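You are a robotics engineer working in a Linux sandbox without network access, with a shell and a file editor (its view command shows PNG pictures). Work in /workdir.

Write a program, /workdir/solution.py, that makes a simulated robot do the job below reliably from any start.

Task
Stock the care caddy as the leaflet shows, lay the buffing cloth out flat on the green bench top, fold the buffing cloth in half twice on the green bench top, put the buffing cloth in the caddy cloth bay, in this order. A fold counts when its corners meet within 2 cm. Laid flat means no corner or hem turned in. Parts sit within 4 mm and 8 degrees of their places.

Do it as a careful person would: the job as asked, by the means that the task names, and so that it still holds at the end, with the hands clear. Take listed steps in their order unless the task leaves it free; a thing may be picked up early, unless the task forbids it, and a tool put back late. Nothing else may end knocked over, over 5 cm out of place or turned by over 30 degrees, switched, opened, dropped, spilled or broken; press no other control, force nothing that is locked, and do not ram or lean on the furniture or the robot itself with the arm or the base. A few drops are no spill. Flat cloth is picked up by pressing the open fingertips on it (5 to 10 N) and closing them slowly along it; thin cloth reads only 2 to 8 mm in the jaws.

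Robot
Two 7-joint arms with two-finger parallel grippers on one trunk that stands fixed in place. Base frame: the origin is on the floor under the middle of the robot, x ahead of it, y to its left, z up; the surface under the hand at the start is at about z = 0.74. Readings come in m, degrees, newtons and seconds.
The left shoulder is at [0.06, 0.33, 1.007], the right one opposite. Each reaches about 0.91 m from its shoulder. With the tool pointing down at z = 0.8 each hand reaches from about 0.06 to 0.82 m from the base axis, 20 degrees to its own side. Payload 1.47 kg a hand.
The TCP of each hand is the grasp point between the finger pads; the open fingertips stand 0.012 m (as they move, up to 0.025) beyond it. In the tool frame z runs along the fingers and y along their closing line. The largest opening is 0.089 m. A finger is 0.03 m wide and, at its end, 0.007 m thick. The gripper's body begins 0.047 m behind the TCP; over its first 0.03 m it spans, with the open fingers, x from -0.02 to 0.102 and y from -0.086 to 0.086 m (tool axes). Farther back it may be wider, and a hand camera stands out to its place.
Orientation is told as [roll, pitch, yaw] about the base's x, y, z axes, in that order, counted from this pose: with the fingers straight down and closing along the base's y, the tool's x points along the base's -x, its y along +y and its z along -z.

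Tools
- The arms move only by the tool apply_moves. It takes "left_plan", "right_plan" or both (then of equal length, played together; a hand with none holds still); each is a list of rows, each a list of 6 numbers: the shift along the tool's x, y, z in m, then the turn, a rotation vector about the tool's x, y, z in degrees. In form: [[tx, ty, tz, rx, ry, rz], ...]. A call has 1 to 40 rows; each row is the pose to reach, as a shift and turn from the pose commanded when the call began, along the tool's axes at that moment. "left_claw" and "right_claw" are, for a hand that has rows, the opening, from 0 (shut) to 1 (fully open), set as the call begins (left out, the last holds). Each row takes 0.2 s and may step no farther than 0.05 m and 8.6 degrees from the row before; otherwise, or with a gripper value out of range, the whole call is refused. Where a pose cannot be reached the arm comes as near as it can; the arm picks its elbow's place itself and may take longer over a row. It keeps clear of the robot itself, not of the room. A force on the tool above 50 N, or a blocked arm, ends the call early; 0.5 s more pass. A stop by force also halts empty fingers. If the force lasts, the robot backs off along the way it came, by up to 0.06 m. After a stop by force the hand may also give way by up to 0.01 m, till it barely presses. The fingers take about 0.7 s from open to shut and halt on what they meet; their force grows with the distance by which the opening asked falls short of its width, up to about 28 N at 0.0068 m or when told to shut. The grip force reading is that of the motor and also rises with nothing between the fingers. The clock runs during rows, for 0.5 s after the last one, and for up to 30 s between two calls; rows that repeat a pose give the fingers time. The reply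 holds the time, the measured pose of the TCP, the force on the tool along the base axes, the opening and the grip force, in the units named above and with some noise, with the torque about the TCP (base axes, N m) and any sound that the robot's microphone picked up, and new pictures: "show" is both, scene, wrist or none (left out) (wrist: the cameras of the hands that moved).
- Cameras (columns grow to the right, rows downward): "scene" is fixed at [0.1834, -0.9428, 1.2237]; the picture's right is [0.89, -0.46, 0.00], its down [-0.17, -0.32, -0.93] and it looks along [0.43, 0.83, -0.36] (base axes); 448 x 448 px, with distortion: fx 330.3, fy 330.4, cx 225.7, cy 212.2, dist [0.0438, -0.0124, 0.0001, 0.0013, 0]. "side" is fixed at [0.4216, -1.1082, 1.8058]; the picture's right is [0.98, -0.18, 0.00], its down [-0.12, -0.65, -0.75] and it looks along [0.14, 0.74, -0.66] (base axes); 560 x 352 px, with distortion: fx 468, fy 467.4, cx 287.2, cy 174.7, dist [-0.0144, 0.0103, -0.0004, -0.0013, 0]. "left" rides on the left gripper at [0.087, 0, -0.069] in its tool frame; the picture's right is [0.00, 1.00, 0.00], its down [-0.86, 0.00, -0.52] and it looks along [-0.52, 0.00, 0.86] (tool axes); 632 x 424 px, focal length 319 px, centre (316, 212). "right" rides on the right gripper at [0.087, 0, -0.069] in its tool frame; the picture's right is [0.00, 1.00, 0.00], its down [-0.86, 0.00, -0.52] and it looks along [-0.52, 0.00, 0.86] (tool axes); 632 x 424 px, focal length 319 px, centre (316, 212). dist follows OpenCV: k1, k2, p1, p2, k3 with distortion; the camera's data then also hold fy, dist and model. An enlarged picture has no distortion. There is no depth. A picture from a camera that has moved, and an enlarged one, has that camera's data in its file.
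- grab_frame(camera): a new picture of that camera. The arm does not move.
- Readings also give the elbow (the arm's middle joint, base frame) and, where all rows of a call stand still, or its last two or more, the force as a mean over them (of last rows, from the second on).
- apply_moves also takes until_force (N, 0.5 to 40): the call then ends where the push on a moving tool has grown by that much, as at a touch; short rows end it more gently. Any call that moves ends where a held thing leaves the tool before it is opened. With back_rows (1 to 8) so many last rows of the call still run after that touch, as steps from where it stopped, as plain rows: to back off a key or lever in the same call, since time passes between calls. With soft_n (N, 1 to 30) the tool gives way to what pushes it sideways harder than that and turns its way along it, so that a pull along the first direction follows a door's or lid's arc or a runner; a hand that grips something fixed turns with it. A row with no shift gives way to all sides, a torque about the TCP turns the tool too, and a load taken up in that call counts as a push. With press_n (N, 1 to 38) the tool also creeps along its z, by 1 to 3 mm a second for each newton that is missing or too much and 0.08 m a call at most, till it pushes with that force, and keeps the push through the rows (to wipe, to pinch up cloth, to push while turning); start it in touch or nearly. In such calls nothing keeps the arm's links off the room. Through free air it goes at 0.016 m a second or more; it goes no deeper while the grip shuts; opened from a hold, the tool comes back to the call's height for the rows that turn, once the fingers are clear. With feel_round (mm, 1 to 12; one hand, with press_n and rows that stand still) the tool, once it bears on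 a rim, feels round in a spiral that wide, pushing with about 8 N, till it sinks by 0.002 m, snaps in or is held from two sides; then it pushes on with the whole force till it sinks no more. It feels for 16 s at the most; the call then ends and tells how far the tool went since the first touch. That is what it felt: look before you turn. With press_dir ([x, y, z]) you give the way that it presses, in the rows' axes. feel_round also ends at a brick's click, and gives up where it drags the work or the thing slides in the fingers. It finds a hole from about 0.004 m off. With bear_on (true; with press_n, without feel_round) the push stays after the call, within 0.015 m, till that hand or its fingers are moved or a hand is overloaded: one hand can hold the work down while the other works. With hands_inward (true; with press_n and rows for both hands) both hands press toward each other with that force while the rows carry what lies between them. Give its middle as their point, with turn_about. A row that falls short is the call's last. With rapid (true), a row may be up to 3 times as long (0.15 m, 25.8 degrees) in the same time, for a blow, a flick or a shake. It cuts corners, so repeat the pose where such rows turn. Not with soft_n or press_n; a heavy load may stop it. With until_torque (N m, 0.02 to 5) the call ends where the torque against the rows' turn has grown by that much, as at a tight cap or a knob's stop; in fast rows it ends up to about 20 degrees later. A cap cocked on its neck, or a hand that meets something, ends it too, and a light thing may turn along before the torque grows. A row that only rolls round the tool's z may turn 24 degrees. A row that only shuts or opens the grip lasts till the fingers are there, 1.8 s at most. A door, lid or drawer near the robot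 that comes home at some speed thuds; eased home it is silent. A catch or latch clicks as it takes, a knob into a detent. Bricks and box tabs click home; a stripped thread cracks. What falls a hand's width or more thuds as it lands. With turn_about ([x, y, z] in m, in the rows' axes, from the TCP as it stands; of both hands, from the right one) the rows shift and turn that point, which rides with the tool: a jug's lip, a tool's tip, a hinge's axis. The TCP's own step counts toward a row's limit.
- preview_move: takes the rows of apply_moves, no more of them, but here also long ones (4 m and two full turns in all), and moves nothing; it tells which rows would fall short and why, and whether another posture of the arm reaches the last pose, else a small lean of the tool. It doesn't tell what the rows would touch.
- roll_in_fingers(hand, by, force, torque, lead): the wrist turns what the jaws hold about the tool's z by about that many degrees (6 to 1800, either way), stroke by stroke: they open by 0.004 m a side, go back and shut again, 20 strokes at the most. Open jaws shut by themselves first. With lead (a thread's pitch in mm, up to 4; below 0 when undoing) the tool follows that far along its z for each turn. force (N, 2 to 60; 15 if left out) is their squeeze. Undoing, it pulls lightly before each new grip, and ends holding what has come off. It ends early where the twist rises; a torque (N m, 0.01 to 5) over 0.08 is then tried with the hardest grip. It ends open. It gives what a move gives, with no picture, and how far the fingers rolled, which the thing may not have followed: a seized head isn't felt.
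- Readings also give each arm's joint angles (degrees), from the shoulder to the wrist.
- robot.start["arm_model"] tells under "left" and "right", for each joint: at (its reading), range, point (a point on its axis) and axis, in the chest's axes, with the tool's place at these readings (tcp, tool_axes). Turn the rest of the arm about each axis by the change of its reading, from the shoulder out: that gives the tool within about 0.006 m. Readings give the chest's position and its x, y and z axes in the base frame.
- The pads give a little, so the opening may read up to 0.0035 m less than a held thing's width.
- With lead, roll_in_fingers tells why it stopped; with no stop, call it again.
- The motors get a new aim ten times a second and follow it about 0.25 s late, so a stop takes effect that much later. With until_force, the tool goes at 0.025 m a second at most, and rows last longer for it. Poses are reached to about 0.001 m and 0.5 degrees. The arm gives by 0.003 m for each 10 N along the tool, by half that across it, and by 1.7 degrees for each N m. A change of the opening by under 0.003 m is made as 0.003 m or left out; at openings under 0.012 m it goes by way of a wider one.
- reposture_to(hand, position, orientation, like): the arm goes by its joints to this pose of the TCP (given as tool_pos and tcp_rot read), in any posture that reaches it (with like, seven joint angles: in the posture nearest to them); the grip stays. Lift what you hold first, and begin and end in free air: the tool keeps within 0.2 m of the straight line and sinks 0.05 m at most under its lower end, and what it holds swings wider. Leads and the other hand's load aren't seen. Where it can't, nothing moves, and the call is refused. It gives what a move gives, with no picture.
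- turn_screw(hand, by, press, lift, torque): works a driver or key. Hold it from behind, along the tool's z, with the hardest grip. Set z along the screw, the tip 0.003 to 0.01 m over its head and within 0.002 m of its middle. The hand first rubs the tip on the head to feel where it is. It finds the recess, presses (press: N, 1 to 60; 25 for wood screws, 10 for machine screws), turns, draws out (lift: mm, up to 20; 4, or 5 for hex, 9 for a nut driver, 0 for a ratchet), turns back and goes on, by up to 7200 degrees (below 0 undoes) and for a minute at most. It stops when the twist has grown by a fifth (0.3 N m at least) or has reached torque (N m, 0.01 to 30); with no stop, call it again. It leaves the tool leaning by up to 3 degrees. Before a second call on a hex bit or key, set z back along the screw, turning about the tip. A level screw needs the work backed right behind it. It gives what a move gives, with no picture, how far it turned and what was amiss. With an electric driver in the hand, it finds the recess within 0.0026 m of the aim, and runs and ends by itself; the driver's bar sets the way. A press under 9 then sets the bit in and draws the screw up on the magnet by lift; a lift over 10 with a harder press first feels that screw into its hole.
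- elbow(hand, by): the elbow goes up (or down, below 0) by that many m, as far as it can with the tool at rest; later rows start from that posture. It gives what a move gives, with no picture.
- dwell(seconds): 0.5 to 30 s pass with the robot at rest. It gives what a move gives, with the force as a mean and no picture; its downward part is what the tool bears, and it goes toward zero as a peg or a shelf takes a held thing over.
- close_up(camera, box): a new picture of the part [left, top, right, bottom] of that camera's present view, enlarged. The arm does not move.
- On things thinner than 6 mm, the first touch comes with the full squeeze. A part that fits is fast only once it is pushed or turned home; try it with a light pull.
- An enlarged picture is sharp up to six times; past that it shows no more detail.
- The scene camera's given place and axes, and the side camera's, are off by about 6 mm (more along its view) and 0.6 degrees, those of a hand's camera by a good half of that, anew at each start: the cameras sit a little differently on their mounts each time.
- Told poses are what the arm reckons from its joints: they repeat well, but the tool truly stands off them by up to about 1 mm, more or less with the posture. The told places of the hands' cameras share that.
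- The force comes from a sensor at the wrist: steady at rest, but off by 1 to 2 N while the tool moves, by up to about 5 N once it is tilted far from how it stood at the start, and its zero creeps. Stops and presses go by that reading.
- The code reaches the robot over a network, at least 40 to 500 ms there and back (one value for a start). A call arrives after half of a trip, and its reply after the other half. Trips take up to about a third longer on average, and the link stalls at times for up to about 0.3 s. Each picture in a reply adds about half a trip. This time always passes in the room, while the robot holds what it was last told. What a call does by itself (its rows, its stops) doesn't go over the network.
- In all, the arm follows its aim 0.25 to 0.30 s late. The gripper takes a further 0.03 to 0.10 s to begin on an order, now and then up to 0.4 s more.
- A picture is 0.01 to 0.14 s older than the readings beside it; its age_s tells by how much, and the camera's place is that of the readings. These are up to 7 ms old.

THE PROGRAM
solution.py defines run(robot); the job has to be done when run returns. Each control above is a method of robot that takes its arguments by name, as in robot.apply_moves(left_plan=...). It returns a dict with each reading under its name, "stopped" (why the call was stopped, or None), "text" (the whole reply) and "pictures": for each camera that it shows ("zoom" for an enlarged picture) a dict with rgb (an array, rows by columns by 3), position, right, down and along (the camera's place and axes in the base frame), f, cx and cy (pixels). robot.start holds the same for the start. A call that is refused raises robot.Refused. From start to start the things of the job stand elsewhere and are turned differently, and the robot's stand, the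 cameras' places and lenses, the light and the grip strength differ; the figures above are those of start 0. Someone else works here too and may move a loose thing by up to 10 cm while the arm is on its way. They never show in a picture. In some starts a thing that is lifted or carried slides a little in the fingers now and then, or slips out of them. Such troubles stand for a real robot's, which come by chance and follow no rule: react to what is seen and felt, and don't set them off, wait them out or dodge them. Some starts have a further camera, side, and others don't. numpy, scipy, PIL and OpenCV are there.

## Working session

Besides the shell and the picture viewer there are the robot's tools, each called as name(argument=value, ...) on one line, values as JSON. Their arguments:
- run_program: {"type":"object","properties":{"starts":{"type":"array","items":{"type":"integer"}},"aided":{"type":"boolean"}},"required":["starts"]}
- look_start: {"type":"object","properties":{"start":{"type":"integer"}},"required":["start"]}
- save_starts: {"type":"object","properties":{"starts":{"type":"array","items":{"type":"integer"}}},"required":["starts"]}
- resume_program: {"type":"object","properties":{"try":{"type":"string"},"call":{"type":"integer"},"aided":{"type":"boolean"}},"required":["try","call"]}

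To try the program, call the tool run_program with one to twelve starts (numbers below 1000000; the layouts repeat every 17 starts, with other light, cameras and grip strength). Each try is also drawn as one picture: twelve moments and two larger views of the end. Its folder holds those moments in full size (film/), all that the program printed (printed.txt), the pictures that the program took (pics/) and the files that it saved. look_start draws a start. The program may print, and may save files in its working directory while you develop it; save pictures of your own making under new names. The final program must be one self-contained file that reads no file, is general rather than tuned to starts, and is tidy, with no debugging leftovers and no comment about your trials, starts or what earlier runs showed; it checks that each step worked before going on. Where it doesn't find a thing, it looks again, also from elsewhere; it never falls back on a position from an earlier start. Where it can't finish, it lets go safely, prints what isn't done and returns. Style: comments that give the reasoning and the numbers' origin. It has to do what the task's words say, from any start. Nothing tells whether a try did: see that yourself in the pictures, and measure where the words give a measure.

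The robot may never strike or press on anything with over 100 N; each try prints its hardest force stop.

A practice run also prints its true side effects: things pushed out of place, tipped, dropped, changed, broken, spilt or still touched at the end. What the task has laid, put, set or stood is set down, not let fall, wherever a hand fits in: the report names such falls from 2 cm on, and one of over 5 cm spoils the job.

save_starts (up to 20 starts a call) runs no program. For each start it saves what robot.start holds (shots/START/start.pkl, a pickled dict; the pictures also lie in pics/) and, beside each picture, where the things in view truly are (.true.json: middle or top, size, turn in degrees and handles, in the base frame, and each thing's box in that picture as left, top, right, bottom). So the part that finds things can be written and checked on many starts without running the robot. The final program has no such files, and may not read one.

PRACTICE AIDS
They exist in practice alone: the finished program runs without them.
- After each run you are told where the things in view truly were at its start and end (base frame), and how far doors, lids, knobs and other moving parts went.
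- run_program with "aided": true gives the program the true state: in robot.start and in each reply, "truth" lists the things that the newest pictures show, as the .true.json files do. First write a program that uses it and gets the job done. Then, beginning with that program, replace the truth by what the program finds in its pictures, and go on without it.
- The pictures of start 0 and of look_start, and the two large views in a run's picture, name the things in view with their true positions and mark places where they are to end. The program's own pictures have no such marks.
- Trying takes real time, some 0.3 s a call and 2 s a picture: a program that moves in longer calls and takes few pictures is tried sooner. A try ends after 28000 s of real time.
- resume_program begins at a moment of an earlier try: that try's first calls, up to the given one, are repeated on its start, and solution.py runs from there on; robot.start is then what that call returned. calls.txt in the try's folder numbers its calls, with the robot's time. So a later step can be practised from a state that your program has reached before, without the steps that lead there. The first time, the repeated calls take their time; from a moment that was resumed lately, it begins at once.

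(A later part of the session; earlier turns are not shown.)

```bash
cd /workdir; cp -r dev dev_bak15; wc -l dev/*.py | tail -80; sed -n 1,400p dev/g_cloth.py
```

```text
    15 dev/show.py
    21 dev/story.py
    29 dev/sum.py
     8 dev/t_br.py
    39 dev/t_cad.py
     6 dev/t_cal.py
     9 dev/t_cm.py
    25 dev/t_col.py
    26 dev/t_col2.py
    12 dev/t_edge.py
     8 dev/t_er.py
    19 dev/t_f1.py
    24 dev/t_f2.py
    22 dev/t_f3.py
     7 dev/t_find.py
    12 dev/t_h2.py
    19 dev/t_heap.py
     7 dev/t_ih.py
    19 dev/t_item.py
    16 dev/t_item2.py
    10 dev/t_kin.py
    13 dev/t_l.py
     5 dev/t_l2.py
    18 dev/t_l3.py
    15 dev/t_lay.py
    18 dev/t_m.py
     9 dev/t_near.py
     8 dev/t_o.py
    60 dev/t_plan.py
    11 dev/t_prof.py
    12 dev/t_prof2.py
    14 dev/t_reach.py
    11 dev/t_rect.py
     6 dev/t_s.py
    21 dev/t_tab.py
    13 dev/t_two.py
    21 dev/t_v.py
    13 dev/t_w23.py
     4 dev/t_who.py
    31 dev/t_why.py
    19 dev/t_why2.py
    31 dev/t_why3.py
    17 dev/t_why4.py
    12 dev/t_wood.py
     6 dev/t_ws.py
     1 dev/v.py
    25 dev/wp.py
    21 dev/wr.py
    25 dev/x0.py
    14 dev/x1.py
    10 dev/x10.py
    32 dev/x11.py
    14 dev/x12.py
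    11 dev/x13.py
    14 dev/x14.py
    14 dev/x15.py
    10 dev/x16.py
    18 dev/x17.py
    22 dev/x18.py
    32 dev/x19.py
    21 dev/x2.py
    22 dev/x20.py
    25 dev/x21.py
    10 dev/x22.py
    55 dev/x23.py
    36 dev/x24.py
    68 dev/x25.py
    16 dev/x26.py
    37 dev/x27.py
    95 dev/x28.py
    15 dev/x29.py
    28 dev/x3.py
    27 dev/x4.py
    36 dev/x5.py
    32 dev/x6.py
     9 dev/x7.py
    23 dev/x8.py
    18 dev/x9.py
    10 dev/xs.py
  4939 total


# ---------------------------------------------------------------------------
# Handling the cloth
# ---------------------------------------------------------------------------
def fingertips(point, rot):
    """The hand's pose with its nearly shut fingertips at that point. When it leans,
    the tips (0.03 by 0.024 m) come lowest with one corner, so that goes there."""
    low = -np.sign(rot[2, 0]) * rot[:, 0]
    corner = at(min(0.011, 0.065 * abs(low[2])) * low, 0.014 * low[2] - 0.012 * abs(rot[2, 1]))
    return point - tip_length(0.01) * rot[:, 2] - corner, rot


def part_of(paths, first, last):
    return {hand: path[first:last] for hand, path in paths.items()}


class Fingers:
    """Plans and makes the hands' moves with the cloth. A path is a list of poses: above the
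    place where the fingers take hold, on that place, and then on to where they let go."""

    BITE = 0.045        # the fingers are set down this far apart: a much shorter span will not buckle
    PRESS = 7.0         # N, of the 5 to 10 that the task gives
    LIGHT = 2.5         # N: too little to drag the lower of two layers along
    BESIDE = 0.008      # a finger that is to miss the cloth is set down this far from its edge
    BARE = 0.001        # the jaws read more than this on any cloth,
    PLEAT = 0.0018      # more than this on a pleat,
    SINGLE = 0.0037     # and no more than this on a pleat of one layer
    LAYER = 0.0014      # the height of a layer under a fingertip
    # For a scoop of so many layers: the push (N), the most that the hand is tipped (radians), and the
    # range of the jaws' reading. The edge comes up as a pleat or, half as thick, upright.
    SCOOPS = {1: (5, 0.03, 0.0012, 0.0048), 2: (7, 0.12, 0.0023, 0.0068), 4: (6, 0.035, 0.005, 0.02)}
    BENT = np.radians(36)       # an elbow that is bent less leaves the arm no reach in reserve

    def __init__(self, bench):
        self.bench, self.rig = bench, bench.rig
        self.front = bench.caddy.pose[0] - 0.25 if bench.front is None else bench.front
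        self.holding = []       # the hands that have the cloth

    def fingertip(self, hand):
        pos, rot = self.rig.pose(hand)
        return pos + tip_length(0.01) * rot[:, 2]

    def held(self, hands=None):
        return all(self.rig.opening(hand) > self.BARE for hand in hands or self.holding)

    # -- planning -----------------------------------------------------------------------
    def clear(self, pose, opening):
        hand, (pos, rot) = hand_points(opening, 0.02), pose
        # `fingertips` has reckoned with the length of the shut fingers.
        pos = pos + (tip_length(0.01) - tip_length(opening)) * rot[:, 2]
        points = pos + hand @ rot.T
        # The caddy's place is known to some 3 mm; a finger that is lower than its rim keeps twice that from it.
        rim = self.bench.caddy.distance(at((0, 0), Caddy.TOP - 0.008) + points[points[:, 2] < Caddy.TOP - 0.006] * (1, 1, 0))
        return (self.bench.clearance(hand, [(pos + 0.004 * UP, rot)]) > 0.002 and rim.min(initial=1) > 0.006
                and all(block.distance(points).min() > 0.012 for block in self.rig.obstacles))

    def reach(self, hand, point, yaw, opening, partner, least):
        """The pose with the fingertips at the point, leant as little as its reach and the room allow; or None. To press
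        on the cloth both fingertips have to be level, so there it leans only about the closing line. With the
        other hand close by at the heading `partner`, the wrist leans away from it, by `least` degrees at least."""
        rig, outward = self.rig, at(point - self.rig.chain[hand].shoulder, 0)
        toward = bearing(outward) + 180 * (np.linalg.norm(outward) < 0.45) if partner is None else partner
        if point[2] < self.bench.caddy.height(point) + 0.003:
            toward = yaw + 180 * (abs(wrap(toward - yaw)) > 90)
        for lean in range(least, 41, 10):
            pose = fingertips(point, attitude(yaw, lean, toward))
            q = rig.chain[hand].posture(*pose, rig.SWIVELS[hand][0])
            if q is None or q[3] < self.BENT or rig.off_the_room(*rig.chain[hand].spheres(q)) < 0.012:
                continue
            if rig.slack({hand: q}, [hand]) > 0.04 and self.clear(pose, opening):
                return pose
        return None

    def route(self, hand, points, yaw, turned=0.0, openings=(BITE, 0.02), partner=None, least=0, turning=(1, 3)):
        """The path on which a hand comes down on the first point and goes through the others, turning by so many degrees
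        between the two poses that `turning` numbers; or None. The openings are those at the first point and at the last."""
        poses = []
        aside = (0, -0.07 * (hand == "right" and "left" in self.holding), 0)     # from under the left forearm
        for i, point in enumerate([at(points[0], HOVER - 0.04) + aside] + points):
            by = np.interp(i, turning, (0, turned))
            opening = openings[0] if i < 2 else openings[1] if i == len(points) else 0.01
            poses.append(self.reach(hand, point, yaw + by, opening, None if partner is None else partner + by, least))
            if poses[-1] is None or points[0][0] < self.front + 0.005:
                return None
        return poses

    def routes(self, hand, points, closing, *args, **options):
        """The paths for fingers that close along that heading, with the camera on either side; the more upright first."""
        yaws = sorted((closing + 90, closing - 90), key=lambda yaw: abs(wrap(yaw - 205)))
        routes = filter(None, (self.route(hand, points, yaw, *args, **options) for yaw in yaws))
        return sorted(routes, key=lambda poses: round(poses[1][1][2, 2], 1))

    def plan(self, routes):
        """Of each hand's routes, the first that go together, and the joint angles to begin them with."""
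        for order in sorted(itertools.product(*(range(len(r)) for r in routes.values())), key=sum):
            paths = {hand: routes[hand][i] for hand, i in zip(routes, order)}
            joints = self.rig.rehearse(paths)
            if joints is not None:
                return paths, joints
        return None

    def plan_for_one(self, points, *args, **options):
        """A plan for the hand that stays more upright on its way through the points; or None."""
        options = [(round(path[1][1][2, 2] + path[-1][1][2, 2], 2), hand, path) for hand in HANDS[::-1]
                   for path in self.routes(hand, points, *args, **options)]
        for _, hand, path in sorted(options, key=lambda o: o[0]):
            self.bench.park(OTHER[hand])
            plan = self.plan({hand: [path]})
            if plan is not None:
                return plan
        return None

    # -- taking hold ----------------------------------------------------------------------
    def press_on(self, paths, joints, bite=BITE, press=PRESS):
        """Set the open fingertips on the cloth, at the paths' second poses."""
        bench, rig = self.bench, self.rig
        hands = [hand for hand in HANDS[::-1] if hand in paths]

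        def bring(order):
            for hand in order:
                for raised in (0, 0.15, 0):
                    bench.travel(hand, (paths[hand][0][0] + raised * UP, paths[hand][0][1]), grip=bite)
                    if rig.swing_elbow(hand, joints[hand]) and not raised:
                        break

        try:
            bring(hands)
        except Failed:      # the hand that came first is in the other's way
            if self.holding:
                raise
            bench.park("right")
            bring(hands[::-1])
        short = tip_length(0.01) - tip_length(bite)
        for height, options in ((0.02, {"step": 0.03}), (0.003, {"step": 0.005, "until_force": 4})):
            rig.play({hand: [(paths[hand][1][0] + (height - short) * UP, paths[hand][1][1])] for hand in hands}, **options)
        self.holding = self.holding + hands
        rig.grip(hands, bite, rows=4, press_n=press)

    def pinch(self, paths, joints, press, thinnest=PLEAT, thickest=1.0, bite=BITE):
        """Pinch up the cloth from above. False, with the cloth smoothed down again and the hands
        clear, if a hand has nothing, or only the bare hem, which would slip out; or too much."""
        rig, hands = self.rig, list(paths)
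        self.press_on(paths, joints, bite, press)
        if bite > self.BITE:        # from wider apart the fingertips would swing down into the bench
            self.slide(dict.fromkeys(hands, np.zeros(3)), np.linspace(bite, self.variant("ridge", 0.035), 4), press)
            self.debug("ridge", hands)
            press = self.variant("press3", 6)
            self.slide(dict.fromkeys(hands, np.zeros(3)), np.linspace(self.variant("ridge", 0.035), 0.013, 3), press)
        rig.grip(hands, 0.0, rows=5, press_n=press)
        self.debug("shut", hands)
        empty = [hand for hand in hands if rig.opening(hand) <= thinnest]
        if empty and press == self.LIGHT:
            for opening in (bite, 0.0):
                rig.grip(empty, opening, rows=5, press_n=self.PRESS)
            self.debug("shut", hands)
        if all(thinnest < rig.opening(hand) <= thickest for hand in hands):
            return True
        rig.grip(hands, bite, rows=4, press_n=3)
        self.lift_off(hands)
        return False

    def slide(self, stays, openings, press, rotation=None):
        """Go from the first of these openings through the others, pressing on the cloth. Of each hand, the
        finger on the side `stays` remains where it is. `rotation` gives the hand's axes at each opening."""
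        rig = self.rig
        for before, opening in zip(openings, openings[1:]):
            paths = {}
            for hand, stay in stays.items():
                pos, rot = rig.pose(hand)
                side, after = np.sign(rot[:, 1] @ stay) / 2, rot if rotation is None else rotation(hand, opening)
                finger = pos + rot @ (0, side * before, tip_length(before))
                paths[hand] = [(finger - after @ (0, side * opening, tip_length(opening)), after)]
            rig.play(paths, step=0.011, grip=opening, hold=1, anyway=True, press_n=press)

    def scoop_point(self, edge, inward, taken):
        return at(edge + (taken - self.BESIDE) / 2 * inward, BENCH)

    def scoop(self, plan, inwards, taken, layers):
        """Pinch up all the layers at an edge; from above, a pinch gets the top one alone. One finger holds them down, and
        the other, set on the bench beside the edge, pushes them up into a pleat. False, with the hands clear, if that fails."""
        rig, bite, (paths, joints), hands = self.rig, taken + self.BESIDE, plan, list(inwards)
        press, steepest, thinnest, thickest = self.SCOOPS[layers]

        def tipped(hand, opening):
            """So that the outer finger stays on the bench, lower than the inner one by the layers' height."""
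            angle = min(layers * self.LAYER / (opening + 0.007), steepest)
            return turn(np.cross(inwards[hand], UP), angle) @ paths[hand][1][1]

        down = {hand: [path[0], (path[1][0] + tip_length(bite) * (path[1][1] - tipped(hand, bite))[:, 2], tipped(hand, bite))]
                for hand, path in paths.items()}
        self.press_on(down, joints, bite, press)
        self.slide(inwards, np.linspace(bite, 0, int(bite / 0.01) + 2), press, tipped)
        rig.grip(hands, 0, rows=4, press_n=press)
        self.debug("scoop", hands)
        # The hem may butt on the outer finger and prop the jaws open. Met aslant, it folds.
        for hand, twist in itertools.product(hands, (20, -20)):
            if rig.opening(hand) > thickest:
                rig.grip(hand, 0.02, rows=3, press_n=2)
                rot = turn(UP, np.radians(twist)) @ tipped(hand, 0.02)
                rig.go(hand, self.fingertip(hand) - tip_length(0.01) * rot[:, 2], rot, anyway=True)
                rig.grip(hand, 0, rows=5, press_n=press)
                self.debug("scoop", [hand])
        if all(thinnest < rig.opening(hand) <= thickest for hand in hands):
            return True
        self.undo(inwards, taken)
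        return False

    def undo(self, inwards, taken):
        """Open from a scoop as it was shut, which spreads the pleat out again."""
        self.slide(inwards, np.linspace(0.012, taken + self.BESIDE + 0.01, 4), 3)
        self.lift_off()

    def feel(self, plan):
        """The heights of the shut fingertips pressed on each place of the path. Each layer under them adds to it."""
        rig, ((hand, path),), heights = self.rig, plan[0].items(), []
        self.press_on(*plan, bite=0.0, press=5)
        for pos, rot in path[1:]:
            if heights:
                rig.insist({hand: [(rig.pose(hand)[0] + 0.03 * UP, rot), (pos + 0.03 * UP, rot), (pos + 0.012 * UP, rot)]}, step=0.03)
                rig.go(hand, pos, rot, step=0.005, until_force=4, anyway=True)
            rig.grip(hand, 0.0, rows=5, press_n=5)
            heights.append(rig.pose(hand)[0][2] - pos[2])
        self.lift_off()
        return heights

    # -- carrying and letting go ----------------------------------------------------------
    def carry(self, paths, step=0.02):
        """Move the hands that hold the cloth. Where it slips from one, they go on all the same:
        every path ends with the cloth on the bench, well back from the edge."""
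        for _ in range(3):
            if not self.rig.prepare(paths):
                raise Failed("the arms have no clear way with the cloth")
            stopped = self.rig.play(paths, step=step)["stopped"]
            self.debug("carried", list(paths))
            if not stopped:
                return
            if self.held():
                break
            paths = part_of(paths, -2, None)
        raise Failed("an arm was stopped with the cloth")

    def unroll(self, paths, pat=False):
        """Open a little, and go on to the paths' last poses: the finger that trails pushes the pleat over."""
        hands = list(paths)
        self.debug("laid", hands)
        self.rig.grip(hands, 0.02, rows=2)
        self.rig.insist(part_of(paths, -1, None), step=0.01)
        if pat:
            self.rig.grip(hands, 0.02, rows=6, press_n=self.PRESS)
        self.lift_off(hands)

    def lift_off(self, hands=None):
        rig, hands = self.rig, hands or self.holding
        self.holding = [hand for hand in self.holding if hand not in hands]
        paths = {}
        for hand in hands:
            # A wrist at full stretch cannot rise; leaning the fingers outward brings it nearer.
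            pos, rot = rig.pose(hand)
            lean = np.clip(np.radians(55) - rig.joints()[hand][3], 0, 0.2)
            paths[hand] = [(pos + 0.05 * UP, turn(unit(np.cross(pos - rig.chain[hand].shoulder, UP)), lean) @ rot)]
        rig.insist(paths, step=0.02)

    def set_down(self):
        """Lower what the hands still hold onto the bench, and let it go."""
        rig = self.rig
        for hand in self.holding:
            pos, rot = rig.pose(hand)
            path = {hand: [fingertips(at((max(pos[0], self.front + 0.1), pos[1]), self.bench.caddy.height(pos) + 0.02), rot)]}
            if path[hand][0][0][2] < pos[2] and rig.prepare(path):
                rig.play(path, step=0.02, until_force=8)
        if self.holding:
            rig.grip(self.holding, self.BITE, rows=2)
            self.lift_off()


class Cloth(Fingers):
    """Lays the cloth flat, folds it and puts it away, with a look at it between any two moves.

    A pinch leaves a pleat in the jaws. So a hem is always carried over the rest of the cloth, which then trails
    behind the hands, and they go on when they have opened: the pleat unrolls forward, and no hem stays turned in."""

    HANGING = SIDE - Fingers.BITE               # from a pinch at a hem, so much hangs; the rest is in the jaws
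    DRAWN = SIDE * np.sqrt(2) - Fingers.BITE    # and so much from a pinch at a corner

    def __init__(self, bench):
        super().__init__(bench)
        # The cloth's place is on the green top between the caddy and the wall, with room for a finger
        # all round. `near` is the x of its near hem, where the elbows still bend well, and `right` the y of its right one.
        self.near = max(self.front + 0.033, 0.29)
        self.right = 0.05 + max(bench.caddy.point((s * Caddy.HALF[0], Caddy.HALF[1]), 0)[1] for s in (1, -1))
        self.middle = np.array([self.near + SIDE / 2, self.right + SIDE / 2, BENCH])
        # Drawn up over the bench's edge, 0.02 m in front of the green top, a hanging hem is combed
        # straight. The hands lower it at this x, as far out as the robot's own stand leaves room.
        self.edge = max(self.front - 0.055, 0.19)
        self.aside = max(self.right - 0.13, 0)      # close to its shoulder, the left arm is cramped any farther left
        self.spot = self.middle + (0.06, 0.03, 0)      # where to look for it first
        self.spent = []         # since it was last moved: points by which it could not be taken,
        self.wiped = []         # where it was wiped (from its middle) with its area before that,
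        self.shifts = 0         # how often it has been slid along,
        self.misses = 0         # and how often a scoop has been tried at it
        self.known = []         # where its own corners are known to lie
        self.cornered = []      # the hands that hold it by one of its own corners, the surest last
        self.joins = 0          # how often a hand has reached for it since both were free
        self.way = heading(0)   # the way along which it was last trailed
        self.rest = None        # the path on which a hand that has kept its hold would have let go
        self.opened = False     # whether it lay mostly open already before it was last laid
        self.folds = None       # how often it has been folded since it lay flat; None if it is in disorder
        self.spines = []        # the ways that its folds face

    def moved(self, spot):
        self.spot, self.rest = spot, None
        self.spent, self.wiped, self.known, self.shifts, self.misses = [], [], [], 0, 0

    # -- seeing -------------------------------------------------------------------
    def viewpoint(self, hand, spot):
        """A pose of that hand whose camera has the spot half a metre below it and 8 degrees
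        above its axis, which is the middle of what the fingers leave free; or None."""
        own = heading(90 if hand == "left" else -90)
        options = itertools.product((0, 0.08, 0.16, 0.24), (20, 30, 40, 10), (0.52, 0.45), (180, 180 - 25 * own[1]))
        for aside, lean, height, yaw in sorted(options, key=lambda o: np.hypot(o[0], 0.008 * (o[1] - 24)) - o[2]):
            rot = attitude(yaw, lean, yaw + 180)
            eye = at(spot, BENCH + height) + height * np.tan(np.radians(lean - 23)) * heading(yaw) + aside * own
            pose = eye - rot @ CAMERA_AT, rot
            joints = next(self.rig.postures({hand: pose}, choices=1, room=0.05), None)
            if joints is not None and joints[hand][3] > self.BENT:
                return pose
        return None

    def hover(self, spot):
        """Bring a free hand's camera over the spot; the right one's is the better known. Gives that hand."""
        for hand in HANDS[::-1]:
            if hand not in self.holding:
                if not self.holding:
                    self.bench.park(OTHER[hand])
                pose = self.viewpoint(hand, spot)
                if pose is not None:
                    self.bench.travel(hand, pose, grip=FULL_OPENING, hold=1)
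                    return hand
        raise Failed("no hand can get its camera over the cloth")

    def outline(self, hand, view, z):
        rig, other = self.rig, OTHER[hand]
        pos, rot = rig.pose(other)
        arm = [pos + box_points(box, 0.05) @ rot.T for box in hand_boxes(rig.opening(other))]
        arm += [centre + radius * np.vstack([np.eye(3), -np.eye(3)]) * 1.3
                for centre, radius in zip(*rig.chain[other].spheres(rig.joints()[other])) if radius]
        mask = view.without(arm, base=self.bench.mask(view))
        pixels = Outline.paint(view, mask, view.without([self.bench.caddy.corners()], base=np.ones_like(mask)) == 0)
        return None if pixels is None else Outline(view, pixels, mask, z)

    def look(self):
        """The cloth's outline, from above and enlarged."""
        rig = self.rig
        for spot in (self.spot, self.middle, self.middle + (0.1, 0.15, 0), self.middle + (0, -0.25, 0)):
            for last in (False, False, True):
                z = self.bench.caddy.height(spot) + (0.002, 0.004, 0.008)[self.folds or 0]      # the height of its edges
                hand = self.hover(spot)
                view = hand_view(rig, hand)
                outline = self.outline(hand, view, z)
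                if outline is None:
                    break
                if outline.whole or last or self.holding or np.linalg.norm((outline.middle - spot)[:2]) < 0.02:
                    self.spot = outline.middle
                    rows, columns = np.nonzero(outline.pixels)
                    box = np.clip([columns.min() - 14, rows.min() - 14, columns.max() + 14, rows.max() + 14],
                                  0, view.rgb.shape[1::-1] * 2)
                    view = hand_view(rig, hand, rig.call("close_up", camera=hand, box=box.tolist()))
                    return self.outline(hand, view, z) or outline
                spot = outline.middle
        raise Failed("the cloth is not to be seen")

    def neat(self, outline, folds):
        """Whether this is the outline of the cloth lying flat (0), or in half once or twice. A hem
        turned in makes a side short. Corners 0.02 m apart make a side of the fold 0.01 m long."""
        corners, stray = outline.quadrangle()
        sides = np.linalg.norm(corners - np.roll(corners, 1, 0), axis=1)
        sizes = SIDE * np.array([(1, 1, 1, 1), (1, 0.5, 1, 0.5), (0.5, 0.5, 0.5, 0.5)][folds])
        off = min(np.abs(sides - np.roll(sizes, shift)).max() for shift in (0, 1))
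        skew = abs(np.linalg.norm(corners[0] - corners[2]) - np.linalg.norm(corners[1] - corners[3]))
        return outline.whole and stray < (0.011, 0.016, 0.016)[folds] and off < (0.01, 0.014, 0.014)[folds] and skew < 0.02

    def loose_corners(self, outline):
        """The corners of the folded cloth's outline at which its own corners lie: those away from the folds."""
        corners = outline.quadrangle()[0]
        return corners[np.argsort(corners @ sum(self.spines[:self.folds]))[:3 - self.folds]]

    def stacked(self, outline):
        """Whether all four layers reach into the loose corner, which no picture from above can
        tell. The fingertips are pressed on its last 0.014 m either way, and then farther in."""
        corners, (corner,) = outline.quadrangle()[0], self.loose_corners(outline)
        sides = sorted(corners - corner, key=np.linalg.norm)[1:3]
        for along, across in sorted(itertools.permutations(map(unit, sides)), key=lambda ways: abs(ways[0][0])):
            point = at(corner + 0.007 * along - 0.001 * across, self.bench.caddy.height(outline.centre))
            plan = self.plan_for_one([point, point + 0.03 * along + 0.04 * across], bearing(along), openings=(0.0, 0.0))
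            if plan is not None:
                edge, within = self.feel(plan)
                self.debug("felt", [], (edge * 10, within * 10))
                return edge > within - 0.7 * self.LAYER
        return True
```

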